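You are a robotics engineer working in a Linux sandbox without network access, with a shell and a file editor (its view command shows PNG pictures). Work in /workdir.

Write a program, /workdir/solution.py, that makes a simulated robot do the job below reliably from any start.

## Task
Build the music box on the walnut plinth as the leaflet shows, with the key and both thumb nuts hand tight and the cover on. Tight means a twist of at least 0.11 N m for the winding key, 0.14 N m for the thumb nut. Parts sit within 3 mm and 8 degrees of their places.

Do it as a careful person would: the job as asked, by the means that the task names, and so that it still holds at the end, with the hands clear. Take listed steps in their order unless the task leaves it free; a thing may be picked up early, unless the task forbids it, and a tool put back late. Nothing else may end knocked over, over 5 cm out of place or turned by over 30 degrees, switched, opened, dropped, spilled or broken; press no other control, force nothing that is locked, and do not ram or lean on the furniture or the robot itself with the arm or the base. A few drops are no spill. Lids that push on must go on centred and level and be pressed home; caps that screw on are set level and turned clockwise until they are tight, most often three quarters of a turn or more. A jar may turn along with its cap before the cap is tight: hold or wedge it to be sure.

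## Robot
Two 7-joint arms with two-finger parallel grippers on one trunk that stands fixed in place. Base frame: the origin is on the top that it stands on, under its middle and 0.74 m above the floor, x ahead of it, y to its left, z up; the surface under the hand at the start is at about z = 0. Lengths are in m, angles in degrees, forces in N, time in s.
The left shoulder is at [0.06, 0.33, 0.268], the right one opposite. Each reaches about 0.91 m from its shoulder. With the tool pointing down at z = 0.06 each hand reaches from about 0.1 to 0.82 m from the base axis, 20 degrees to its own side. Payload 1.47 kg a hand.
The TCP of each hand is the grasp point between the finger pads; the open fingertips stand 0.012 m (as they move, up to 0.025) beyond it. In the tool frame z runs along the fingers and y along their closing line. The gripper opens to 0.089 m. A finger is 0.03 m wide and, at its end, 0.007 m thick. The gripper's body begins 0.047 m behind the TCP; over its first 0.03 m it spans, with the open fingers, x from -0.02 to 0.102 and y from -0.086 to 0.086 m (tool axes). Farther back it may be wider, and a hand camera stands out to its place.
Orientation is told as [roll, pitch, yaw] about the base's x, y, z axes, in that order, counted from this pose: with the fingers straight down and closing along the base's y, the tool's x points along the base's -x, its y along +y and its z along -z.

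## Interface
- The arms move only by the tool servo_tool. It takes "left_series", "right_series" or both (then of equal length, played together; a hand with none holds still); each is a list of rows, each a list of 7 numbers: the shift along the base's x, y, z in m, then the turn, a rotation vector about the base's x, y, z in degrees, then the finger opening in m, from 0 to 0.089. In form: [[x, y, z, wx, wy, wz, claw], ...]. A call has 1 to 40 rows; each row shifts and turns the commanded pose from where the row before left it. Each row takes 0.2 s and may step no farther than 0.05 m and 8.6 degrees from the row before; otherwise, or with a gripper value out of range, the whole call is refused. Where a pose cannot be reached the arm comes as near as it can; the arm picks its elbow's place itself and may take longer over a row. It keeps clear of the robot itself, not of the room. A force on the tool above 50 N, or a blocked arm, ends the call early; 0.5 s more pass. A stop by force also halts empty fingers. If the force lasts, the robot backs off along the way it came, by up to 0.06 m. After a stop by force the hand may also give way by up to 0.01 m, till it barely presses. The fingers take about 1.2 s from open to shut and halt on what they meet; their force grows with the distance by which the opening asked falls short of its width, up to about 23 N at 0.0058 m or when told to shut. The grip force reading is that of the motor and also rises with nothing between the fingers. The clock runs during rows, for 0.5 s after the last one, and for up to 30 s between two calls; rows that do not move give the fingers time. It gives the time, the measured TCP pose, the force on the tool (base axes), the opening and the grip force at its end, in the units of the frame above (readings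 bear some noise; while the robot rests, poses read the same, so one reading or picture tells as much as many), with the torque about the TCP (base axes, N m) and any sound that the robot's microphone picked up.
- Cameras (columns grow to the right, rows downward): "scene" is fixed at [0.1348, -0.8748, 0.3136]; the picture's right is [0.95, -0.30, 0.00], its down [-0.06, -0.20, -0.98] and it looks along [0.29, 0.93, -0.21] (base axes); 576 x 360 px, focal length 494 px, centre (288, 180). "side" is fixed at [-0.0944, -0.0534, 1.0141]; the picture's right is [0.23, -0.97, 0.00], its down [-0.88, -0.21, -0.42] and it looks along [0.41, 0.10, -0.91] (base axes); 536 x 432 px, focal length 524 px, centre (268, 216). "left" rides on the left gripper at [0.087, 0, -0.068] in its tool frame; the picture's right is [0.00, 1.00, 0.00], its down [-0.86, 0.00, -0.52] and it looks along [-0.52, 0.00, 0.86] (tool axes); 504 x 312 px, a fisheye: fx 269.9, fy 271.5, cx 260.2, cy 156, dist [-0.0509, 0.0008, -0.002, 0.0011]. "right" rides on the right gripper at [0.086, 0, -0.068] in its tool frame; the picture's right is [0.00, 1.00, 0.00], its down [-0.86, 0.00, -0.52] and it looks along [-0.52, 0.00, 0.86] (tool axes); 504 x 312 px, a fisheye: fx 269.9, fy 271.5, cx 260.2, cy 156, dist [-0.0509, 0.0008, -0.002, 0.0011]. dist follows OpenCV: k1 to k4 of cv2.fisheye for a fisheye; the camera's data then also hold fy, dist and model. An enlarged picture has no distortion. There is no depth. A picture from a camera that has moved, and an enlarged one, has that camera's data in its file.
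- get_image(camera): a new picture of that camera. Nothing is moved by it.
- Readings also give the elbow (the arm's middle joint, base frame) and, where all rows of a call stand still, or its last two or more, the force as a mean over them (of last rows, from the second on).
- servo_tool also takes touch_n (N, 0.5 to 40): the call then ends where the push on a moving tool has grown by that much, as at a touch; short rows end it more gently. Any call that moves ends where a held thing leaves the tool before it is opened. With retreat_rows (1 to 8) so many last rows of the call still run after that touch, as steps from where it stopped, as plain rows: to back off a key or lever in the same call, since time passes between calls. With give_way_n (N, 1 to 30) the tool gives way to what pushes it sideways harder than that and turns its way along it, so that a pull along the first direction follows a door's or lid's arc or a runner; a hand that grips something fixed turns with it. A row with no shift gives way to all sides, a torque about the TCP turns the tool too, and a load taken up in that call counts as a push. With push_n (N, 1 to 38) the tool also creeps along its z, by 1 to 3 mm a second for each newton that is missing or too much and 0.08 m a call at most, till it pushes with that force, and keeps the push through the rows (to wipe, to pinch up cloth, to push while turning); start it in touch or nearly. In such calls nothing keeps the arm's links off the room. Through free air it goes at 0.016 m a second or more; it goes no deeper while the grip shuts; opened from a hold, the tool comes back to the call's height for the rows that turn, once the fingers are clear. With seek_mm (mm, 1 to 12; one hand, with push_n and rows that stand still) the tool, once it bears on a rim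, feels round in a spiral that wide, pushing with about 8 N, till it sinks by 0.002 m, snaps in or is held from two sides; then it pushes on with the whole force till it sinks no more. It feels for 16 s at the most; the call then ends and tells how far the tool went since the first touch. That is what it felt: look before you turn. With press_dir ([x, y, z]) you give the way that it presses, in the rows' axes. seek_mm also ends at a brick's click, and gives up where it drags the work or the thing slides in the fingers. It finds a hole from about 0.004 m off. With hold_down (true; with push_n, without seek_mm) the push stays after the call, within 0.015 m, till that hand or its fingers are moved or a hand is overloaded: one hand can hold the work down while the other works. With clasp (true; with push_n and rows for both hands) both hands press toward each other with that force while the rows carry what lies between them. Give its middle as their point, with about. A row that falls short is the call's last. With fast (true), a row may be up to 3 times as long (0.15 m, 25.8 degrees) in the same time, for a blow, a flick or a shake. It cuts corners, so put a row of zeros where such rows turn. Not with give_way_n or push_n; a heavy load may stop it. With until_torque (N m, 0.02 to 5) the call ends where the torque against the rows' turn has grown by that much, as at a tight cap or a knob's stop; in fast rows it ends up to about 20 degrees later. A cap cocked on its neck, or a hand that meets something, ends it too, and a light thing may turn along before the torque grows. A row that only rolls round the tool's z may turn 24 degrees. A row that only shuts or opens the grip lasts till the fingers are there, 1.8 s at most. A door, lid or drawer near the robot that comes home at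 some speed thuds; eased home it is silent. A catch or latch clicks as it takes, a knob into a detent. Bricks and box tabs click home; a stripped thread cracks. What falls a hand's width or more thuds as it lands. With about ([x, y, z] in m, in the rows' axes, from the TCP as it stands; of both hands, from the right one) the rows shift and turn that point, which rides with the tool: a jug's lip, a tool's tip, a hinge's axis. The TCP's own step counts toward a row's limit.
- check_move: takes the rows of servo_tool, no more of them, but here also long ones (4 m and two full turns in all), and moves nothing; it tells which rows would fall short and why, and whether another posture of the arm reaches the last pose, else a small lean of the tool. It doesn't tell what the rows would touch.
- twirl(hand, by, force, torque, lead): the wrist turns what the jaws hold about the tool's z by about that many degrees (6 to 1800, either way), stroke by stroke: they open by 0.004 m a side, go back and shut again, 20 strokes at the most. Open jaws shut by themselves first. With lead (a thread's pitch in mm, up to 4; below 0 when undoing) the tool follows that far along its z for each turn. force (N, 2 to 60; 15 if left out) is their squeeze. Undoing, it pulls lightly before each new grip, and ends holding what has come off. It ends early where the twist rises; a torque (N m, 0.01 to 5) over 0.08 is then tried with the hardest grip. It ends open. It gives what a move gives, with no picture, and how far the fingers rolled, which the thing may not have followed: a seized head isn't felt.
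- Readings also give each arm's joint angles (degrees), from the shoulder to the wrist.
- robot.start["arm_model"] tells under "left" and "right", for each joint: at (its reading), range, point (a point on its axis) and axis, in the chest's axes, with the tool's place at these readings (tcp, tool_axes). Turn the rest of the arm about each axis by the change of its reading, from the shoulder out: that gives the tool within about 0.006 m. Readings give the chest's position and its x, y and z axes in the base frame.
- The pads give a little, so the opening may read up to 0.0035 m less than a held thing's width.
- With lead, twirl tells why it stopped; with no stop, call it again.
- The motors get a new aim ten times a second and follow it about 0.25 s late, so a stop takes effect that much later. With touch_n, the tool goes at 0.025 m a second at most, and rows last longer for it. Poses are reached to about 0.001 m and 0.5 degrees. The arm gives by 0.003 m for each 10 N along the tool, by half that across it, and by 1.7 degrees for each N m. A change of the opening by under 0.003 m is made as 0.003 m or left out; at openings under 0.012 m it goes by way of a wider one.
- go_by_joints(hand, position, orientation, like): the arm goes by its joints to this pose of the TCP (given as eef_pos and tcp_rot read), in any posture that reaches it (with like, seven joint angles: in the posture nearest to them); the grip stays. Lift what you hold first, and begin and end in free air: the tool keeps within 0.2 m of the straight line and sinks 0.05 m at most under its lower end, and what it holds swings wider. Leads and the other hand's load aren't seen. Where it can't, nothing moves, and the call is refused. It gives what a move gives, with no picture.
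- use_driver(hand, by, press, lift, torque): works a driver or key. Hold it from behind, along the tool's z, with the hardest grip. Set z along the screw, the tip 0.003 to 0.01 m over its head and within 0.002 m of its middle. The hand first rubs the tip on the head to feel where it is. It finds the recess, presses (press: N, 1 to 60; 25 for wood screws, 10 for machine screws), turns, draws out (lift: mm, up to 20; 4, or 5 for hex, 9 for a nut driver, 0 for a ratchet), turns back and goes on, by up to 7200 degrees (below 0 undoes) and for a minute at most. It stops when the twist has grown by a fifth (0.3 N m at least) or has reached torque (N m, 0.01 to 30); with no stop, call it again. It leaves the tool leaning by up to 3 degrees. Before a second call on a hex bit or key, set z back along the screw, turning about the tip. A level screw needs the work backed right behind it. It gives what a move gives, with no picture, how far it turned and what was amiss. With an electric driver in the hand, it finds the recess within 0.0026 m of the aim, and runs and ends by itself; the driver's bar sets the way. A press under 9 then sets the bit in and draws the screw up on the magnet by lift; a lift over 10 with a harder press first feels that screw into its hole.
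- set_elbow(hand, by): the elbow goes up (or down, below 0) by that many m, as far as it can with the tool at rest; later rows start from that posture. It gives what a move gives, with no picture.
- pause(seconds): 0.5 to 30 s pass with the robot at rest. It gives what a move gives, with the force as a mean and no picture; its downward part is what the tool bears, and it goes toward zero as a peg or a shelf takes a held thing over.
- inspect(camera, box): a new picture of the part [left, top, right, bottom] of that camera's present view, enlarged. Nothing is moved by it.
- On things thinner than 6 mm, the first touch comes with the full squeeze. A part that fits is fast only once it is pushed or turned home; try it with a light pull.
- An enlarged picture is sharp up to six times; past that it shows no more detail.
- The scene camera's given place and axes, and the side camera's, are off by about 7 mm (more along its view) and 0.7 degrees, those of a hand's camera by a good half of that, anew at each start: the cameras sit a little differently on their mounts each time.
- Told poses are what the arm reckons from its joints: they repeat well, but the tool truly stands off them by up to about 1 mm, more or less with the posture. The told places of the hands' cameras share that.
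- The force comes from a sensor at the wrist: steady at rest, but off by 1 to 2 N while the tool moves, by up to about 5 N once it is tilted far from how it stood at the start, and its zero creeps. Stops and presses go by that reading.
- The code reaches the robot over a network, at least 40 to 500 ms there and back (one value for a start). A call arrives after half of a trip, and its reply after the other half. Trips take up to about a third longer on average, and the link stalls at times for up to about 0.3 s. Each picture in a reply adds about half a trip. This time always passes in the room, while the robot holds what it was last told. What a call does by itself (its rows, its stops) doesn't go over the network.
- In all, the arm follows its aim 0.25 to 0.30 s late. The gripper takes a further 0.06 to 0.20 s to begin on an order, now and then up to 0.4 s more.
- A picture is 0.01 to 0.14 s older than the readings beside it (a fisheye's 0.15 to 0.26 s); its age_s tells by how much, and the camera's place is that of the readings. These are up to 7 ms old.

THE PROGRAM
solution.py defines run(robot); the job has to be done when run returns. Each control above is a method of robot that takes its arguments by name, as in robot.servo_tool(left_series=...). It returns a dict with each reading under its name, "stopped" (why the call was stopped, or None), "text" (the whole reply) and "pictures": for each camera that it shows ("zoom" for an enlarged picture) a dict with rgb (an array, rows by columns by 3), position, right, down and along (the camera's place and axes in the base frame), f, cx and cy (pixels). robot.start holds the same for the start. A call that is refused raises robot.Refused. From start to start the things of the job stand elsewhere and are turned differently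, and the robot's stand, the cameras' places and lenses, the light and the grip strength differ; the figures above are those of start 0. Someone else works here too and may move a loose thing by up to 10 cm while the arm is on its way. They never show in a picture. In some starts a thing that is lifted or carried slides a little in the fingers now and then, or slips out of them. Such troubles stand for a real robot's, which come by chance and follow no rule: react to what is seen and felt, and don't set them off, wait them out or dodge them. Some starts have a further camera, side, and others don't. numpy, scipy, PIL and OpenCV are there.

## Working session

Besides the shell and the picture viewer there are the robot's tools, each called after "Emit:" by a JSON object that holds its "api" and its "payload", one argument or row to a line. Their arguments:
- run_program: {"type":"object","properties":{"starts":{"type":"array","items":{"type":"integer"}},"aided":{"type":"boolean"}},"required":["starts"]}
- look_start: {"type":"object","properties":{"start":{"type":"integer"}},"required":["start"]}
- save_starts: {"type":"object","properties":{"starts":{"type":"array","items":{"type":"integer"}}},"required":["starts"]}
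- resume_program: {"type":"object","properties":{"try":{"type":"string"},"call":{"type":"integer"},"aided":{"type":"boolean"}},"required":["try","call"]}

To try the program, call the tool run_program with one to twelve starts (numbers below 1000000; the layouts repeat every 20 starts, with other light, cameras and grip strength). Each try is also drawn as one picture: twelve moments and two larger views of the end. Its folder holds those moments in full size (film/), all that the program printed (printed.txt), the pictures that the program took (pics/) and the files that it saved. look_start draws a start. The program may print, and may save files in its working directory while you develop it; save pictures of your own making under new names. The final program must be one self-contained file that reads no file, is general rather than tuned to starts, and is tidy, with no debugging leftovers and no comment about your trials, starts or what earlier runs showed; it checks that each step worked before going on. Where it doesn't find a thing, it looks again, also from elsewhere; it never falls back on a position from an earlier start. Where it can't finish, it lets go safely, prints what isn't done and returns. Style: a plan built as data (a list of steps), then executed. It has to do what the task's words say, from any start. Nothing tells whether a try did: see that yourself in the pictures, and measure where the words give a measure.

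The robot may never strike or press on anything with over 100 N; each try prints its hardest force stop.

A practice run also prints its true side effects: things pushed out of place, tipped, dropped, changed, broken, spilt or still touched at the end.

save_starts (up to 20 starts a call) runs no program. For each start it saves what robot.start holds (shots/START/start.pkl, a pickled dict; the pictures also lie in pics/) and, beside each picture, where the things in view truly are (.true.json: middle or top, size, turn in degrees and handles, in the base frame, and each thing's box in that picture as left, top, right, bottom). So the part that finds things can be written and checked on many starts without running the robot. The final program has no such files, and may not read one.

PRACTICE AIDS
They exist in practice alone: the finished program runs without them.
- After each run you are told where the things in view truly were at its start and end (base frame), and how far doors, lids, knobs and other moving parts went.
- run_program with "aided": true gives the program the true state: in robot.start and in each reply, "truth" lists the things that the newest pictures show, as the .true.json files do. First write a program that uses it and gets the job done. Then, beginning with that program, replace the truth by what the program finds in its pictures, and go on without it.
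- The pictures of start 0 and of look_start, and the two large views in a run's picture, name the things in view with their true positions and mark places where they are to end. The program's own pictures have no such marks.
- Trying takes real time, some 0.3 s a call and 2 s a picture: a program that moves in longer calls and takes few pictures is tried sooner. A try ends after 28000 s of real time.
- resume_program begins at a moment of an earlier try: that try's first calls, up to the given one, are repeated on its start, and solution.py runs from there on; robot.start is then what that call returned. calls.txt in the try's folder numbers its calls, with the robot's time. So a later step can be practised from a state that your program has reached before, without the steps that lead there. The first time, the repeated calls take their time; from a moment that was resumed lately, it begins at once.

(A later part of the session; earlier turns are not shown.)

```bash
cd /workdir && ls && wc -l src/*.py dev/*.py && cat build.sh && cat src/a_base.py src/b_shape.py
```

```text
build.sh
dev
montage.py
pics
runs
shots
solution.py
src
start0
   73 src/a_base.py
  141 src/b_shape.py
  157 src/c_parts.py
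  183 src/d_fit.py
   99 src/f_arm.py
  200 src/g_hand.py
   92 src/h_look.py
  151 src/i_work.py
    8 dev/b1.py
   22 dev/b10.py
   14 dev/b2.py
   11 dev/b3.py
   20 dev/b4.py
   14 dev/b5.py
   12 dev/b6.py
   23 dev/b7.py
   25 dev/b8.py
    9 dev/b9.py
   51 dev/dbg.py
   28 dev/e1.py
   32 dev/e2.py
    7 dev/e3.py
   23 dev/e4.py
   34 dev/e5.py
    9 dev/e6.py
   13 dev/e7.py
   62 dev/models0.py
   10 dev/offline.py
   15 dev/r1.py
   20 dev/r2.py
   24 dev/r3.py
   78 dev/tools.py
   45 dev/xj.py
   99 dev/xlib.py
 1804 total
#!/bin/sh
cd /workdir; cat src/*.py "$@" > solution.py; python3 -c "import ast;ast.parse(open('solution.py').read())"
import functools
import itertools
from dataclasses import dataclass

import cv2
import numpy as np
from scipy import ndimage
from scipy.optimize import least_squares
from scipy.spatial.transform import Rotation

MM = 0.001
X, Y, Z = np.eye(3)


class Trouble(Exception):
    """A step did not work out."""


class NoWay(Trouble):
    """An arm cannot get where it should; it has not touched anything."""


# ---------------------------------------------------------------------------
# Poses: 4 x 4 matrices, lengths in m, angles in degrees
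# ---------------------------------------------------------------------------

def pose(rotation=None, position=(0, 0, 0)):
    T = np.eye(4)
    if rotation is not None:
        T[:3, :3] = rotation
    T[:3, 3] = position
    return T


def shift(v):
    return pose(None, v)


def turn(rotvec, about=(0, 0, 0)):
    R = Rotation.from_rotvec(np.asarray(rotvec, float), degrees=True).as_matrix()
    return pose(R, about - R @ about)


def inverse(T):
    return pose(T[:3, :3].T, -T[:3, :3].T @ T[:3, 3])


def apply(T, points):
    return np.asarray(points) @ T[:3, :3].T + T[:3, 3]


def unit(v):
    return v / np.maximum(np.linalg.norm(v, axis=-1, keepdims=True), 1e-12)


def turn_between(A, B):
    """Rotation vector, in the base's axes, that takes the axes of A to those of B."""
    return Rotation.from_matrix(B[:3, :3] @ A[:3, :3].T).as_rotvec(degrees=True)


def angle(u, v):
    return float(np.degrees(np.arccos(np.clip(unit(u) @ unit(v), -1, 1))))


def align(u, v, about=(0, 0, 0)):
    """The smallest turn that takes direction u to direction v."""
    axis = np.cross(u, v)
    if np.linalg.norm(axis) < 1e-9:
        axis = np.cross(u, (0.6, 0.8, 0.1))
    return turn(unit(axis) * angle(u, v), about)


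DOWN = pose(np.diag([-1.0, 1.0, -1.0]))


# ---------------------------------------------------------------------------
# Shapes: unions of convex solids, given in mm
# ---------------------------------------------------------------------------

class Solid:
    """A convex solid lofted through rings of corners. Round ones show no edges along their side."""

    def __init__(self, rings, stuff, round_sides=False):
        self.rings, self.stuff, self.round_sides = np.array(rings, float) * MM, stuff, round_sides
        rings, after = self.rings, np.roll(self.rings, -1, 1)
        middle = rings.mean((0, 1))
        sides = unit(np.cross(after[1:] - rings[:-1], rings[1:] - after[:-1]))
        sides *= np.sign(((rings[1:] + rings[:-1] - 2 * middle) * sides).sum(-1, keepdims=True))
        cap = unit(np.cross(rings[0], after[0]).sum(0))
        cap *= np.sign(cap @ (rings[-1].mean(0) - middle))
        ends = np.broadcast_to(cap, (1,) + sides.shape[1:])
        self.faces = np.concatenate([-ends, sides, ends])
        self.normals = np.vstack([-cap, cap, sides.reshape(-1, 3)])
        self.offsets = (self.normals * np.vstack([rings[0, 0], rings[-1, 0], rings[1:].reshape(-1, 3)])).sum(1)

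    def edges(self):
        """Start, end, the normals of the two faces that meet there, and whether it is a crease."""
        rings, sides = self.rings, self.faces[1:-1]
        hoops = (rings, np.roll(rings, -1, 1), self.faces[:-1], self.faces[1:])
        seams = (rings[:-1], rings[1:], np.roll(sides, 1, 1), sides)
        a, b, n1, n2 = (np.vstack([h.reshape(-1, 3), s.reshape(-1, 3)]) for h, s in zip(hoops, seams))
        crease = (n1 * n2).sum(1) < 0.85
        crease[rings.size // 3:] &= not self.round_sides
        return a, b, n1, n2, crease


def circle(radius, z, at=(0, 0), corners=32):
    a = np.linspace(0, 2 * np.pi, corners, endpoint=False)
    return np.column_stack([at[0] + radius * np.cos(a), at[1] + radius * np.sin(a), np.full(corners, z)])


def lathe(profile, stuff, at=(0, 0), axes=(0, 1, 2)):
    """A turned solid from (radius, height) pairs; axes puts its own x, y, z in another order."""
    return Solid([circle(r, z, at)[:, axes] for r, z in profile], stuff, True)


def prism(outline, span, stuff, axes=(0, 1, 2), round_sides=False):
    return Solid([np.array([(u, v, w) for u, v in outline])[:, axes] for w in span], stuff, round_sides)


def block(xs, ys, zs, stuff):
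    return prism([(xs[0], ys[0]), (xs[1], ys[0]), (xs[1], ys[1]), (xs[0], ys[1])], zs, stuff)


def oblong(x, y, radius, z):
    """A ring of corners round a rectangle of these half sizes, with rounded corners."""
    return [(sx * (x - radius) + radius * np.cos(a), sy * (y - radius) + radius * np.sin(a), z)
            for k, (sx, sy) in enumerate(((1, 1), (-1, 1), (-1, -1), (1, -1)))
            for a in np.radians(90 * k + np.array([0, 30, 60, 90]))]


def pillow(x, y, zs, radius, stuff):
    """A block with all its edges rounded."""
    a = np.radians([5, 35, 62, 90])
    steps = list(zip(radius * (1 - np.sin(a)), radius * (1 - np.cos(a))))
    levels = [(inset, zs[0] + rise) for inset, rise in steps] + [(inset, zs[1] - rise) for inset, rise in steps[::-1]]
    return Solid([oblong(x - inset, y - inset, radius - inset, z) for inset, z in levels], stuff, True)


def hole(radius, z, at=(0, 0), facing=1):
    """The rim of a hole in a face that looks up (1) or down (-1)."""
    return circle(radius, z, at, 24) * MM, facing * Z


class Hull:
    """The faces of several convex solids."""

    def __init__(self, solids):
        self.normals = np.vstack([s.normals for s in solids])
        self.offsets = np.concatenate([s.offsets for s in solids])
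        self.firsts = np.cumsum([0] + [len(s.offsets) for s in solids[:-1]])

    def distance(self, points):
        """About how far the points are from the solids; below 0 inside them."""
        return np.maximum.reduceat(points @ self.normals.T - self.offsets, self.firsts, axis=1).min(1)

    def hides(self, points, eye, grown=-0.2 * MM):
        """Whether a solid lies between each point and the eye."""
        near = (points @ self.normals.T - (self.offsets + grown)).astype(np.float32)
        far = (eye @ self.normals.T - (self.offsets + grown)).astype(np.float32)
        with np.errstate(divide='ignore', invalid='ignore'):
            t = near / (near - far)
        enter = np.maximum.reduceat(np.where(near > 0, np.where(far > 0, 2, t), 0), self.firsts, axis=1)
        leave = np.minimum.reduceat(np.where(far > 0, t, 1), self.firsts, axis=1)
        return (enter < leave).any(1)


class Shape:
    """Solids and rims, with points strewn along their edges."""

    def __init__(self, solids, rims=(), spacing=1.0):
        self.solids, self.rims = solids, rims
        self.hull, self.opaque = Hull(solids), Hull([s for s in solids if s.stuff != 'clear'])
        self.corners = np.vstack([s.rings.reshape(-1, 3) for s in solids])
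        self.middle = (self.corners.min(0) + self.corners.max(0)) / 2
        self.radius = np.linalg.norm(self.corners - self.middle, axis=1).max()
        a, b, n1, n2, crease = self.edges()
        length = np.linalg.norm(b - a, axis=1)
        counts = np.maximum(1, np.round(length / (spacing * MM))).astype(int)
        self.edge_of = k = np.repeat(np.arange(len(a)), counts)
        self.share = np.concatenate([(np.arange(n) + 0.5) / n for n in counts])
        self.points = a[k] + (b - a)[k] * self.share[:, None]
        self.tangents, self.n1, self.n2, self.crease = unit(b - a)[k], n1[k], n2[k], crease[k]
        self.weights = np.minimum(1, (length / counts)[k] / (spacing * MM))
        behind, before, beside = (self.hull.distance(self.points + 0.1 * MM * d) < 0
                                  for d in (self.n1 - self.n2, self.n2 - self.n1, self.n1 + self.n2))
        self.seam = (behind | before) & ~beside & ((self.n1 * self.n2).sum(1) < 0.3)
        frame = np.vstack([self.corners, self.points])
        self.frame = frame[np.unique(np.round(frame / (2 * MM)), axis=0, return_index=True)[1]]

    def edges(self):
        parts = [s.edges() for s in self.solids]
        for rim, normals in self.rims:
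            normals = np.broadcast_to(normals, rim.shape)
            parts.append((rim, np.roll(rim, -1, 0), normals, normals, np.ones(len(rim), bool)))
        return (np.concatenate(c) for c in zip(*parts))

    def visible(self, eye):
        """Indices of the edge points that an eye at this place sees as creases or as the outline."""
        rays = eye - self.points
        a, b = (rays * self.n1).sum(1) > 0, (rays * self.n2).sum(1) > 0
        seen = np.flatnonzero(np.where(self.crease, a | b, a != b) & ~self.seam)
        return seen[~self.opaque.hides(self.points[seen], eye)]


def gap(a, A, b, B, far=0.03):
    """The room between two shapes at these poses, up to far; below 0 where they cut into each other."""
    room = far
    for one, other, T in ((a, b, inverse(B) @ A), (b, a, inverse(A) @ B)):
        points = apply(T, one.frame)
        points = points[((points > other.corners.min(0) - room) & (points < other.corners.max(0) + room)).all(1)]
        if len(points):
            room = min(room, other.hull.distance(points).min())
    return room
```

```bash
cd /workdir && cat src/c_parts.py src/d_fit.py
```

```text
# ---------------------------------------------------------------------------
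# The parts of the music box and what stands round them (mm)
# ---------------------------------------------------------------------------

STUDS = ((-14, -21), (36, -21))
ARBOR = (-54, 8)
ALONG_X, ALONG_Y = (2, 0, 1), (0, 2, 1)


def peg(radius, zs, at):
    return lathe([(radius, zs[0]), (radius, zs[1] - 1), (radius - 1, zs[1])], 'steel', at)


def fork(x, y, foot, slot, stuff):
    prongs = [[(y + s * u, slot + v) for u, v in ((3, 0), (8, 0), (8, 10), (5.6, 10), (3, 6))] for s in (1, -1)]
    return [block((x - 2, x + 2), (y - 8, y + 8), (foot, slot), stuff)] + [
        prism(prong, (x - 2, x + 2), stuff, ALONG_X) for prong in prongs]


def rectangle(x, y, z):
    return [(x, y, z), (-x, y, z), (-x, -y, z), (x, -y, z)]


def plinth_shape():
    platform = Solid([rectangle(81, 41, 18), rectangle(81, 41, 22), rectangle(79, 39, 24)], 'walnut')
    return Shape([pillow(95, 55, (3, 18), 3, 'walnut'), platform] + [peg(3, (24, 60), at) for at in STUDS], spacing=1.5)


def bedplate_shape():
    solids = [block((-75, 75), (-29, 29), (0, 6), 'brass'), block((-23.9, 45.9), (-27.9, -14.1), (6, 10.8), 'brass'),
              peg(3, (6, 30), ARBOR), peg(2, (6, 14), (66, 1)), peg(2, (6, 14), (66, 15))]
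    solids += fork(-30, 12, 6, 19, 'brass') + fork(52, 12, 6, 19, 'brass')
    return Shape(solids, [hole(3.4, 10.8, at) for at in STUDS] + [hole(3.4, 0, at, -1) for at in STUDS], 1.2)


def barrel_shape():
    return Shape([lathe([(17, 0), (17, 3)], 'brass'), lathe([(16.55, 3), (16.55, 16)], 'steel')],
                 [hole(4.15, 16), hole(4.15, 0, facing=-1)], 0.7)


def key_shape():
    wing = np.array([(0, 10.05), (5.3, 10.05), (15, 12.7), (16.6, 14.6), (16.6, 19.6), (15.6, 21.7), (13.2, 22.7), (0, 19.6)])
    return Shape([lathe([(6, 0), (6, 10)], 'brass')] + [
        prism(wing * (s, 1), (-2.4, 2.4), 'brass', ALONG_Y, True) for s in (1, -1)], [hole(3.9, 0, facing=-1)], 0.5)


def cylinder_shape():
    pieces = [([(10.8, -32), (10.8, 34.6)], 'brass'), ([(12.3, -35), (12.3, -32)], 'steel'),
              ([(4, -38), (4, 38)], 'brass'), ([(2, -44), (2.5, -43.5), (2.5, 43.5), (2, 44)], 'steel')]
    return Shape([lathe(profile, stuff, axes=ALONG_X) for profile, stuff in pieces], spacing=0.8)


def governor_shape():
    return Shape([block((-6.9, 6.9), (-12.9, 12.9), zs, 'blue') for zs in ((0, 9.85), (10.15, 19.6))] + [
        lathe([(1.5, 19.6), (1.5, 34)], 'steel'), block((-1, 1), (-10.9, 10.9), (24, 32.6), 'brass')], spacing=0.7)


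def comb_shape():
    return Shape([block((-34.82, 34.82), (-6.8, 6.8), (0, 10), 'steel'), block((-29.9, 32.9), (6.8, 20.7), (8.5, 10), 'steel')],
                 [hole(3.55, z, (x, 0), facing) for x in (-25, 25) for z, facing in ((10, 1), (0, -1))])


def nut_shape():
    return Shape([lathe([(6.5, 0), (6.5, 8)], 'brass'), lathe([(11.05, 8), (11.05, 18)], 'brass')],
                 [hole(3.25, 18), hole(3.5, 0, facing=-1)], 0.5)


def cover_shape():
    shell = Solid([oblong(85, 45, 4, 0), oblong(85, 45, 4, 59), oblong(84.2, 44.2, 3.5, 61), oblong(82, 42, 2, 62)], 'clear', True)
    knob = [lathe([(4.8, 62), (4.8, 67)], 'brass'), lathe([(8.9, 67), (8.9, 75), (7, 77)], 'brass')]
    inner_rim = np.array(rectangle(82.5, 42.5, 0)) * MM, np.array([-Y, X, Y, -X])
    return Shape([shell] + knob, [inner_rim])


def movement_board_shape():
    rails = [block((x - 4, x + 4), (23, 73), (8, 17), 'board') for x in (-54.5, 54.5)]
    return Shape([block((-100, 100), (-95, 95), (0, 8), 'board'), lathe([(11, 8), (11, 12)], 'board', (66, -48))] + rails,
                 [hole(7, 12, (66, -48))], 2)


def cover_board_shape():
    solids = [block((-110, 110), (-115, 115), (0, 8), 'board'), block((26, 90), (-35, -21), (8, 16), 'board')]
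    return Shape(solids + fork(-86, -22, 8, 21, 'board') + fork(-4, -22, 8, 21, 'board'), spacing=2)


def leaflet_shape():
    return Shape([prism([(-96, 0), (96, 0), (90, 265)], (-210, 210), 'paper', ALONG_X)], spacing=6)


def turns(axis, count):
    return [turn(axis * 360 * k / count) for k in range(count)]


def lying(rotvec, height):
    return shift(Z * height * MM) @ turn(rotvec)


@dataclass(frozen=True)
class Grip:
    """The fingers close along 'across' on the point 'at', their tips reaching 'depth' past it (mm)."""
    at: tuple
    across: tuple
    width: float
    depth: float


@dataclass(eq=False)
class Kind:
    """A shape, how it is gripped, the turns that leave it the same, and the ways it can lie on a flat."""
    shape: Shape
    grips: tuple = ()
    axis: np.ndarray = None
    folds: int = 1
    rests: tuple = (np.eye(4),)

    @property
    def twins(self):
        return turns(Z if self.axis is None else self.axis, self.folds)


ROUND = 24
PLINTH = Kind(plinth_shape())
BEDPLATE = Kind(bedplate_shape(), (Grip((2, 0, 3), (0, 1, 0), 58, 2.3),))
BARREL = Kind(barrel_shape(), (Grip((0, 0, 10), (0, 1, 0), 33, 6),), Z, ROUND)
KEY = Kind(key_shape(), (Grip((0, 0, 17), (0, 1, 0), 5, 5), Grip((0, 0, 17.5), (1, 0, 0), 33.5, 6)), Z, 2,
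           (lying(X * 105, 8.4), np.eye(4)))
CYLINDER = Kind(cylinder_shape(), (Grip((0, 0, 0), (0, 1, 0), 22, 8),), X, ROUND, (lying(X * 0, 11),))
GOVERNOR = Kind(governor_shape(), (Grip((0, 0, 13), (0, 1, 0), 26, 7),), Z, 2, (np.eye(4), lying(Y * 90, 7)))
COMB = Kind(comb_shape(), (Grip((0, 0, 5.5), (1, 0, 0), 70, 4.5),))
NUT = Kind(nut_shape(), (Grip((0, 0, 14), (0, 1, 0), 22, 6),), Z, ROUND)
COVER = Kind(cover_shape(), tuple(Grip((0, 0, 72), across, 18, 7.5) for across in ((0, 1, 0), (1, 0, 0))), Z, 2)
MOVEMENT_BOARD = Kind(movement_board_shape())
COVER_BOARD = Kind(cover_board_shape())
LEAFLET = Kind(leaflet_shape())


def fingertip(opening):
    """How far the fingertips stand beyond the TCP at this opening (both in mm)."""
    return np.interp(opening, (0, 14, 22, 33, 45, 58, 70, 89), (24.4, 25, 25, 24.6, 23.7, 21.4, 18.9, 12))


@functools.lru_cache(None)
def gripper_shape(opening):
    """The gripper in the tool frame at an opening in whole mm. Its camera does not hide things from itself."""
    pad, tip = opening / 2, fingertip(opening)
    out, back = (np.interp(opening, (0, 20, 58, 89), v) for v in ((50, 58, 74, 86), (-46, -48, -56, -66)))
    solids = [Solid([rectangle(20, 48, -47), rectangle(37, 50, -140), rectangle(40, 40, -190)], 'robot'),
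              block((-56, -30), (-18, 18), (-115, -75), 'robot'),
              prism([(96, -62), (109, -85), (85, -101), (35, -130), (35, -118), (71, -76)], (-14, 14), 'clear', ALONG_Y)]
    for s in (1, -1):
        link = [(pad, tip - 40), (pad + 17, tip - 42), (out, back), (out, back - 12), (45, -92), (0.75 * pad, -50)]
        solids += [block((-15.3, 15.3), (s * pad, s * (pad + 7)), (tip - 40, tip), 'robot'),
                   block((-14, 14), (s * (pad + 7), s * (pad + 13)), (tip - 42, tip - 15), 'robot'),
                   prism(cv2.convexHull(np.float32(link))[:, 0] * (s, 1), (-16, 16), 'robot', ALONG_X)]
    return Shape(solids, spacing=2.5)


# ---------------------------------------------------------------------------
# Pictures, and fitting shapes to their edges
# ---------------------------------------------------------------------------

class View:
    """An undistorted picture, the camera's pose, and the things (shape, pose) that block its sight."""

    def __init__(self, picture, mount, blockers=()):
        self.rgb, self.f = picture['rgb'], picture['f']
        axes = Rotation.from_matrix(np.column_stack([picture[k] for k in ('right', 'down', 'along')])).as_matrix()
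        self.told = pose(axes, picture['position'])
        self.centre = np.array([picture['cx'], picture['cy']]) - 0.5
        self.size = np.array(self.rgb.shape[1::-1])
        self.camera, self.blockers = self.told @ mount, list(blockers)
        r, g, b = cv2.split(np.log(self.rgb.astype(np.float32) + 12))
        self.tones = cv2.merge([0.3 * r + 0.55 * g + 0.15 * b, 1.6 * (r - g), 1.1 * (g - b)])
        self.blurred = {}

    @property
    def eye(self):
        return self.camera[:3, 3]

    def project(self, points):
        c = (points - self.eye) @ self.camera[:3, :3]
        depth = np.maximum(c[..., 2], 1e-3)
        return self.centre + self.f * c[..., :2] / depth[..., None], depth

    def rays(self, uv):
        c = (np.asarray(uv, float) - self.centre) / self.f
        return np.concatenate([c, np.ones_like(c[..., :1])], -1) @ self.camera[:3, :3].T

    def on_level(self, uv, z):
        rays = self.rays(uv)
        return self.eye + rays * ((z - self.eye[2]) / np.minimum(rays[..., 2:], -1e-3))

    def inside(self, uv, margin=3):
        return ((uv > margin) & (uv < self.size - 1 - margin)).all(-1)

    def unblocked(self, points, others=()):
        free = np.ones(len(points), bool)
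        for shape, T in itertools.chain(self.blockers, others):
            if free.any():
                back = inverse(T)
                free[free] = ~shape.opaque.hides(apply(back, points[free]), apply(back, self.eye), 0.3 * MM)
        return free

    def smooth(self, sigma):
        sigma = round(2 * sigma) / 2
        if sigma not in self.blurred:
            self.blurred[sigma] = cv2.GaussianBlur(self.tones, (0, 0), sigma)
        return self.blurred[sigma]


def sample(image, uv):
    return cv2.remap(image, uv.astype(np.float32), None, cv2.INTER_LINEAR, borderMode=cv2.BORDER_REPLICATE)


class Edges:
    """The picture's edges found across each visible edge point of a shape, within reach (m) of it."""

    def __init__(self, view, shape, T, reach, others=(), most=500):
        index = shape.visible(apply(inverse(T), view.eye))
        index = index[view.inside(view.project(apply(T, shape.points[index]))[0])]
        index = index[::1 + len(index) // most]
        index = index[view.unblocked(apply(T, shape.points[index]), others)]
        points = apply(T, shape.points[index])
        uv, depth = view.project(points)
        along = view.project(points + 1e-4 * shape.tangents[index] @ T[:3, :3].T)[0] - uv
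        foreshortened = np.linalg.norm(along, axis=1) * depth / (1e-4 * view.f)
        self.view, self.index, self.points, self.uv = view, index, points, uv
        self.weights = shape.weights[index] * np.minimum(1, foreshortened)
        along = unit(along)
        self.across = along[:, ::-1] * (1, -1)
        self.pixel = depth / view.f
        if not len(index):
            self.offsets = self.strength = np.zeros((0, 1))
            self.gradient, self.step = np.zeros((0, 3)), 1
            return
        c = (uv - view.centre) / view.f
        self.gradient = np.column_stack([self.across, -(self.across * c).sum(1)]) @ view.camera[:3, :3].T
        self.step = step = max(1.0, reach / np.median(self.pixel) / 9)
        half = int(np.clip(reach / np.median(self.pixel) / step, 4, 9)) + 2
        ticks = np.arange(-half, half + 1) * step
        line = uv[:, None] + ticks[:, None] * self.across[:, None]
        image = view.smooth(max(1.0, 0.7 * step))
        left, mid, right = (sample(image, line + s * step * along[:, None]) for s in (-1.5, 0, 1.5))
        profile = (left + mid + right) / 3
        rise = np.linalg.norm(profile[:, 2:] - profile[:, :-2], axis=-1)
        aslant = np.linalg.norm(right - left, axis=-1)[:, 2:-2] / 1.5
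        before, here, after = rise[:, :-2], rise[:, 1:-1], rise[:, 2:]
        peak = (here > before) & (here >= after) & view.inside(line[:, 2:-2], 1)
        nudge = 0.5 * (before - after) / np.minimum(before - 2 * here + after, -1e-9)
        self.offsets = (ticks[2:-2] + step * np.where(peak, nudge, 0)) * self.pixel[:, None]
        self.strength = peak * here ** 2 / (here ** 2 + 0.05 ** 2) * np.exp(-(aslant / (0.45 * here + 1e-6)) ** 2)

    def jacobian(self, about):
        """How the points move across their edges with a shift and a turn (rad) about a point."""
        return np.hstack([self.gradient, np.cross(self.points - about, self.gradient)])

    def match(self, moved, sigma):
        """The likeliest offset of each edge, once the points have moved so far, and the trust in it."""
        sigma = np.maximum(sigma, 0.6 * self.pixel)[:, None]
        w = self.strength * np.exp(-0.5 * ((self.offsets - moved[:, None]) / sigma) ** 2)
        total = w.sum(1)
        return (w * self.offsets).sum(1) / (total + 1e-9), self.weights * total / (total + 0.25)

    def support(self, sigma):
        sigma = np.maximum(sigma, 0.8 * self.pixel)[:, None]
        return (self.strength * np.exp(-0.5 * (self.offsets / sigma) ** 2)).max(1)


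def twist(step, about):
    return shift(step[:3]) @ turn(np.degrees(step[3:]), about)


def stiffness(shifts, turns, axes=np.eye(3)):
    """A prior on a pose from its spreads (mm, degrees) along and about the given axes."""
    spread = np.concatenate([np.broadcast_to(shifts, 3) * MM, np.radians(np.broadcast_to(turns, 3))])
    rotate = np.kron(np.eye(2), axes)
    return rotate @ np.diag(spread ** -2.0) @ rotate.T


EDGE_NOISE = 0.8 * MM


def fit(shape, T, views, reaches=(3, 1.5, 0.7), prior=None, others=(), anchor=None):
    """Moves a shape from pose T onto the edges in the views, looking so many mm to each side in turn."""
    prior = stiffness(10, 15) if prior is None else prior
    anchor = T if anchor is None else anchor
    for reach in np.array(reaches) * MM:
        about = apply(T, shape.middle)
        found = [Edges(v, shape, T, reach, others) for v in views]
        jacobians = [e.jacobian(about) for e in found]
        drift = offset(anchor, T, shape.middle)
        step = np.zeros(6)
        for sigma in reach * np.array([0.6, 0.5, 0.4, 0.3, 0.25, 0.2, 0.2]):
            H, g = prior.copy(), -prior @ drift
            for e, J in zip(found, jacobians):
                target, trust = e.match(J @ step, sigma)
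                trust = trust / EDGE_NOISE ** 2
                H += J.T @ (J * trust[:, None])
                g += J.T @ (target * trust)
            step = np.linalg.solve(H, g)
        T = twist(step, about) @ T
    return T


def edge_score(shape, T, views, sigma=0.3, others=()):
    """The share of the shape's visible edges that the views bear out."""
    found = [Edges(v, shape, T, 3 * sigma * MM, others) for v in views]
    total = sum(e.weights.sum() for e in found)
    return sum(e.support(sigma * MM) @ e.weights for e in found) / (total + 5)


def offset(A, B, point):
    """The shift of a point of a thing, and the thing's turn (rad), from pose A to pose B."""
    return np.concatenate([apply(B, point) - apply(A, point), np.radians(turn_between(A, B))])


def camera_mount(shape, sightings):
    """The camera's true pose in its told frame, the shape's pose and the worst misfit, from (view, pose) sightings."""
    floor = np.linalg.inv(stiffness(0.15, 0.05))
    whiten = []
    for view, T in sightings:
        edges = Edges(view, shape, T, 0.7 * MM)
        J, trust = edges.jacobian(apply(T, shape.middle)), edges.match(np.zeros(len(edges.index)), 0.2 * MM)[1]
        spread = np.linalg.inv(J.T @ (J * trust[:, None]) / EDGE_NOISE ** 2 + stiffness(20, 20)) + floor
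        whiten.append(np.linalg.inv(np.linalg.cholesky(spread)))
    first = sightings[0][1]

    def unpack(x):
        return twist(x[:6], np.zeros(3)), twist(x[6:], first[:3, 3]) @ first

    def misfits(x):
        mount, T = unpack(x)
        each = [W @ offset(seen, view.camera @ inverse(view.told @ mount) @ T, shape.middle)
                for (view, seen), W in zip(sightings, whiten)]
        return np.concatenate(each + [x[:3] / (5 * MM), x[3:6] / np.radians(0.6), T[:2, 2] / np.radians(0.1)])

    answer = least_squares(misfits, np.zeros(12), x_scale=MM)
    return *unpack(answer.x), np.linalg.norm(answer.fun[:6 * len(sightings)].reshape(-1, 6), axis=1)
```

```bash
cd /workdir && cat src/f_arm.py src/g_hand.py
```

```text
# ---------------------------------------------------------------------------
# Arm kinematics
# ---------------------------------------------------------------------------

# Rows of balls round the links of the upright left arm: link, from, to (from the shoulder), radius.
LINK_BALLS = [
    (0, (0, 0, -0.2), (0, 0, 0), 0.055),
    (1, (0, -0.08, 0), (0, -0.08, 0.12), 0.048),
    (1, (0, -0.03, 0.13), (0, 0, 0.19), 0.048),
    (2, (0.02, 0, 0.24), (0.0525, 0, 0.293), 0.052),
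    (3, (0.0525, 0.085, 0.293), (-0.025, 0.085, 0.42), 0.046),
    (3, (-0.025, 0.03, 0.44), (-0.025, 0, 0.53), 0.046),
    (4, (-0.025, 0.05, 0.56), (-0.025, 0.06, 0.6355), 0.042),
    (5, (-0.025, 0, 0.6355), (-0.101, 0, 0.62), 0.046),
    (5, (-0.101, 0, 0.67), (-0.101, 0, 0.72), 0.044),
]
# Balls round the gripper, in the tool frame: middle and radius.
GRIPPER_BALLS = [
    ((0, 0.02, -0.085), 0.042), ((0, -0.02, -0.085), 0.042), ((0, 0, -0.125), 0.048),
    ((-0.045, 0, -0.1), 0.03), ((0.087, 0, -0.072), 0.021), ((0.062, 0, -0.105), 0.018),
    ((0, 0.066, -0.055), 0.022), ((0, -0.066, -0.055), 0.022),
    ((0, 0.05, -0.01), 0.024), ((0, -0.05, -0.01), 0.024), ((0, 0, 0.005), 0.022),
]


class Chain:
    """One arm's joints as screw axes of its upright posture; works on many postures at once."""

    def __init__(self, model, chest, side):
        self.limits = np.array(model['range'], float)
        self.axes = unit(np.array(model['axis'], float)) @ chest[:3, :3].T
        self.points = apply(chest, model['point'])
        tool = chest @ pose(Rotation.from_matrix(np.array(model['tool_axes']).T).as_matrix(), model['tcp'])
        upright = self.links(-np.array([model['at']], float))[0]
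        self.axes = np.einsum('kij,kj->ki', upright[:, :3, :3], self.axes)
        self.points = np.array([apply(T, p) for T, p in zip(upright, self.points)])
        self.tool = upright[6] @ tool
        self.shoulder = self.points[1]
        balls = [(link, self.shoulder + np.multiply(p, (1, side, 1)), r) for link, a, b, r in LINK_BALLS
                 for p in np.linspace(a, b, 1 + int(np.ceil(np.linalg.norm(np.subtract(a, b)) / 0.05)))]
        balls += [(6, apply(self.tool, p), r) for p, r in GRIPPER_BALLS]
        self.ball_link, self.ball_middle, self.ball_radius = (np.array(c) for c in zip(*balls))

    def links(self, Q):
        steps = np.tile(np.eye(4), (len(Q), 7, 1, 1))
        turns = (np.radians(Q)[..., None] * self.axes).reshape(-1, 3)
        steps[..., :3, :3] = Rotation.from_rotvec(turns).as_matrix().reshape(-1, 7, 3, 3)
        steps[..., :3, 3] = self.points - np.einsum('nkij,kj->nki', steps[..., :3, :3], self.points)
        for k in range(1, 7):
            steps[:, k] = steps[:, k - 1] @ steps[:, k]
        return steps

    def tools(self, Q):
        return self.links(Q)[:, 6] @ self.tool

    def balls(self, Q):
        L = self.links(Q)[:, self.ball_link]
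        return np.einsum('nbij,bj->nbi', L[..., :3, :3], self.ball_middle) + L[..., :3, 3]

    def solve(self, target, Q, swivel=None, rounds=40):
        """Postures near Q that reach the target; swivel is the rise of the elbow's axis."""
        Q = np.array(Q, float)
        for _ in range(rounds):
            L = self.links(Q)
            T = L[:, 6] @ self.tool
            axes = np.einsum('nkij,kj->nki', L[..., :3, :3], self.axes)
            points = np.einsum('nkij,kj->nki', L[..., :3, :3], self.points) + L[..., :3, 3]
            J, error = np.zeros((len(Q), 7, 7)), np.zeros((len(Q), 7))
            J[..., :3] = np.cross(axes, T[:, None, :3, 3] - points)
            J[..., 3:6] = 0.3 * axes
            error[:, :3] = target[..., :3, 3] - T[:, :3, 3]
            error[:, 3:6] = 0.3 * Rotation.from_matrix(target[..., :3, :3] @ T[:, :3, :3].swapaxes(1, 2)).as_rotvec()
            miss = np.linalg.norm(error, axis=1)
            if swivel is not None:
                J[:, :3, 6] = 0.1 * np.cross(axes[:, :3], axes[:, 3:4])[..., 2]
                error[:, 6] = 0.1 * (swivel - axes[:, 3, 2])
            if np.abs(error).max() < 2e-5:
                break
            normal = J @ J.swapaxes(1, 2) + (2e-5 + 0.02 * miss ** 2)[:, None, None] * np.eye(7)
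            step = np.degrees(np.linalg.solve(normal, J @ error[..., None])[..., 0])
            Q += step / np.maximum(1, np.abs(step).max(1, keepdims=True) / 30)
        Q[:, 6] = (Q[:, 6] + 180) % 360 - 180
        return Q, (miss < 5e-4) & (self.slack(Q).min(1) > 1)

    def slack(self, Q):
        return np.minimum(Q - self.limits[:, 0], self.limits[:, 1] - Q)

    def postures(self, target):
        """A spread of postures, elbow in to elbow out, that reach the target."""
        wrist = target[:3, 3] - 0.2 * target[:3, 2] - self.shoulder
        heading = np.degrees(np.arctan2(wrist[1], wrist[0])) * self.axes[0, 2]
        swivel, swing, bend = (c.ravel() for c in np.meshgrid(np.linspace(-0.6, 0.6, 13), (-45, 0, 45), (-25, 25)))
        Q = np.array([(heading + s, b, -s, 130, 0, 50, 0) for s, b in zip(swing, bend)])
        roll = Rotation.from_matrix(target[:3, :3] @ self.tools(Q)[:, :3, :3].swapaxes(1, 2)).as_rotvec(degrees=True)
        Q[:, 6] = -roll[:, 2] * self.axes[6, 2]
        Q, good = self.solve(target, Q, swivel)
        return Q[good]


# ---------------------------------------------------------------------------
# The bench and the two hands
# ---------------------------------------------------------------------------

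WIDE_OPEN = 0.089
CAMERA = pose(turn(Y * -31.16)[:3, :3] @ np.array([[0, -1, 0], [1, 0, 0], [0, 0, 1]]), (0.0865, 0, -0.068))


class Thing:
    def __init__(self, name, kind):
        self.name, self.kind, self.shape = name, kind, kind.shape
        self.pose, self.mounted = None, False

    @property
    def middle(self):
        return apply(self.pose, self.shape.middle)


class Bench:
    """The robot, its latest readings and what is known of the things on the table."""

    def __init__(self, robot, kinds):
        self.robot, self.readings = robot, robot.start
        self.things = {name: Thing(name, kind) for name, kind in kinds.items()}
        self.level, self.walls = 0.0, (-0.75, 0.5)
        self.hands = [Hand(self, 'left', 1), Hand(self, 'right', -1)]

    def call(self, control, **arguments):
        reply = getattr(self.robot, control)(**arguments)
        if 'left_eef_pos' in reply:
            self.readings = reply
        return reply

    def standing(self, *but):
        """Shape and pose of each thing whose place is known and that no hand holds."""
        but += tuple(hand.held for hand in self.hands)
        return [(t.shape, t.pose) for t in self.things.values() if t.pose is not None and t not in but]


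class Hand:
    def __init__(self, bench, name, side):
        self.bench, self.name, self.side = bench, name, side
        start = bench.readings
        self.chain = Chain(start['arm_model'][name], pose(np.array(start['chest axes']).T, start['chest position']), side)
        self.picture = start['pictures'][name]
        self.opening, self.mount = WIDE_OPEN, np.eye(4)
        self.held, self.hold = None, None

    def reading(self, what):
        return np.array(self.bench.readings[f'{self.name}_{what}'], float)

    @property
    def pose(self):
        axes = Rotation.from_euler('xyz', self.reading('tcp_rot'), degrees=True).as_matrix()
        return pose(axes @ DOWN[:3, :3], self.reading('eef_pos'))

    @property
    def joints(self):
        return self.reading('joint angles')

    @property
    def width(self):
        return float(self.reading('grip_width'))

    @property
    def shape(self):
        return gripper_shape(round(self.width / MM))

    @property
    def other(self):
        return next(hand for hand in self.bench.hands if hand is not self)

    # Moves by rows

    def play(self, rows, **options):
        """Plays rows of shift and turn; tells why they were stopped, if they were."""
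        rows = [[*map(float, row), self.opening] for row in rows]
        for first in range(0, len(rows), 40):
            reply = self.bench.call('servo_tool', **{f'{self.name}_series': rows[first:first + 40]}, **options)
            if reply['stopped']:
                return reply['stopped']
        return None

    def glide(self, target, pace=0.02, point=(0, 0, 0), **options):
        """Takes a point of the tool straight to its target, by at most pace (m) a row. The arm aims in whole mm."""
        swing = turn_between(self.pose, target)
        swing *= np.linalg.norm(swing) > 0.5
        turned = turn(swing, self.pose[:3, 3]) @ self.pose
        move = np.round((apply(target, point) - apply(turned, point)) / MM * 0.999) * MM
        count = int(np.ceil(max(np.linalg.norm(move) / pace, np.linalg.norm(swing) / 5)))
        rest = [np.zeros(6)] if np.linalg.norm(move) > 3 * MM else []
        return self.play([np.concatenate([move, swing]) / count] * count + rest, **options) if count else None

    def settle(self, target, point=(0, 0, 0)):
        """Corrects the pose as finely as the arm can."""
        for _ in range(2):
            if np.abs(offset(self.pose, target, point) / (MM, MM, MM, 0.012, 0.012, 0.012)).max() > 0.6:
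                self.glide(target, point=point)

    def open_to(self, opening):
        self.opening = float(np.clip(opening, 0, WIDE_OPEN))
        self.play([np.zeros(6)])

    def pause(self, seconds=0.5):
        self.bench.call('pause', seconds=seconds)

    # Moves by joints

    def room(self, Q, whole=True):
        """For each posture, how far the arm stays from all else; the gripper counts against things only if whole."""
        chain, bench = self.chain, self.bench
        balls, radius, link = chain.balls(Q), chain.ball_radius, chain.ball_link
        foot, foot_radius = balls[0, link == 0], radius[link == 0]
        balls, radius, link = balls[:, link > 0], radius[link > 0], link[link > 0]
        x, y, z = balls.transpose(2, 0, 1)
        others = self.other.chain.balls(self.other.joints[None])[0]
        far = [bench.walls[1] - y, y - bench.walls[0], np.hypot(x + 0.2 * z - 0.01, y) - 0.055,
               (np.linalg.norm(balls[:, :, None] - others, axis=-1) - self.other.chain.ball_radius).min(2),
               (np.linalg.norm(balls[:, :, None] - foot, axis=-1) - foot_radius).min(2) + (link < 5)]
        near = [z - bench.level] + [shape.hull.distance(apply(inverse(T), balls.reshape(-1, 3))).reshape(z.shape)
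                                    for shape, T in bench.standing()]
        room = (np.minimum(np.min(far, 0), np.min(near, 0) + (link == 6) * (not whole)) - radius).min(1)
        if self.held and whole:
            load = apply(self.hold, self.held.shape.frame[::1 + len(self.held.shape.frame) // 60])
            points = np.array([apply(T, load) for T in chain.tools(Q)])
            room = np.minimum(room, points[..., 2].min(1) - bench.level)
            for shape, T in bench.standing():
                room = np.minimum(room, shape.hull.distance(apply(inverse(T), points.reshape(-1, 3))).reshape(len(Q), -1).min(1))
        return room

    def postures(self, target):
        """The postures that reach a pose and leave room, and their costs, the best first."""
        Q = self.chain.postures(target)
        if not len(Q):
            return Q, np.zeros(0)
        room, slack = self.room(Q, whole=False), self.chain.slack(Q)
        cost = (60 * np.maximum(0, 0.06 - room) + (np.maximum(0, 18 - slack) ** 2).sum(1) / 100
                + (np.abs(Q[:, 2]) + np.abs(Q[:, 4])) / 120 + np.maximum(0, 20 - np.abs(Q[:, 5])) / 10)
        order = [k for k in np.argsort(cost) if room[k] > 0.004 and slack[k].min() > 4]
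        return Q[order], cost[order]

    def raised(self, T, height):
        """This pose, lifted if need be until the gripper and its load are that high."""
        points = self.shape.corners
        if self.held:
            points = np.vstack([points, apply(self.hold, self.held.shape.corners)])
        return shift(Z * max(0, height - apply(T, points)[:, 2].min())) @ T

    def travel(self, target, least=0.0):
        """Rises, crosses over by the joints and arrives at or straight above the target, at least so far above."""
        postures = self.postures(target)[0][:8]
        for height in (0.045, 0.075, 0.1, 0.13, 0.18, 0.25):
            begin, end = self.raised(self.pose, height), self.raised(shift(Z * least) @ target, height)
            (first,), reached = self.chain.solve(begin, [self.joints])
            if not reached[0] or not len(postures):
                continue
            for last, good in zip(*self.chain.solve(end, postures)):
                room = self.room(np.linspace(first, last, 4 + int(np.abs(last - first).max() / 5)))
                if not good or room.min() < min(0.012, max(0.002, min(room[0], room[-1]) - 0.001)):
                    continue
                if np.linalg.norm(begin[:3, 3] - self.pose[:3, 3]) > MM:
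                    self.expect_free(self.glide(begin))
                if self.jump(end, last):
                    return
        raise NoWay(f'the {self.name} arm finds no free way')

    def jump(self, target, like):
        angles = Rotation.from_matrix(target[:3, :3] @ DOWN[:3, :3]).as_euler('xyz', degrees=True)
        try:
            reply = self.bench.call('go_by_joints', hand=self.name, position=target[:3, 3].tolist(),
                                    orientation=angles.tolist(), like=like.tolist())
        except self.bench.robot.Refused:
            return False
        self.expect_free(reply['stopped'])
        return True

    def expect_free(self, stopped):
        if stopped:
            raise Trouble(f'the {self.name} arm was stopped: {stopped}')

    def go(self, target):
        self.travel(target)
        if np.linalg.norm(target[:3, 3] - self.pose[:3, 3]) > 2 * MM:
            self.expect_free(self.glide(target))

    # Pictures

    def look(self, point, radius):
        """An enlarged picture of what lies within a radius of a point."""
        self.pause()
        lens, (rows, columns) = self.picture, self.picture['rgb'].shape[:2]
        sight = apply(inverse(self.pose @ CAMERA @ self.mount), point)
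        angles = np.arctan2((np.hypot(*sight[:2]), radius * 2 ** 0.5), (sight[2], np.linalg.norm(sight)))
        reach, corner = lens['f'] * angles * (1 + lens['dist'][0] * angles ** 2)
        half = np.clip(corner / 2 ** 0.5, columns / 12, rows / 2)
        middle = np.clip((lens['cx'], lens['cy']) + reach * unit(sight[:2]), half, (columns - half, rows - half))
        reply = self.bench.call('inspect', camera=self.name, box=[*map(float, middle - half), *map(float, middle + half)])
        return View(reply['pictures']['zoom'], self.mount, [(self.shape, self.pose)])
```

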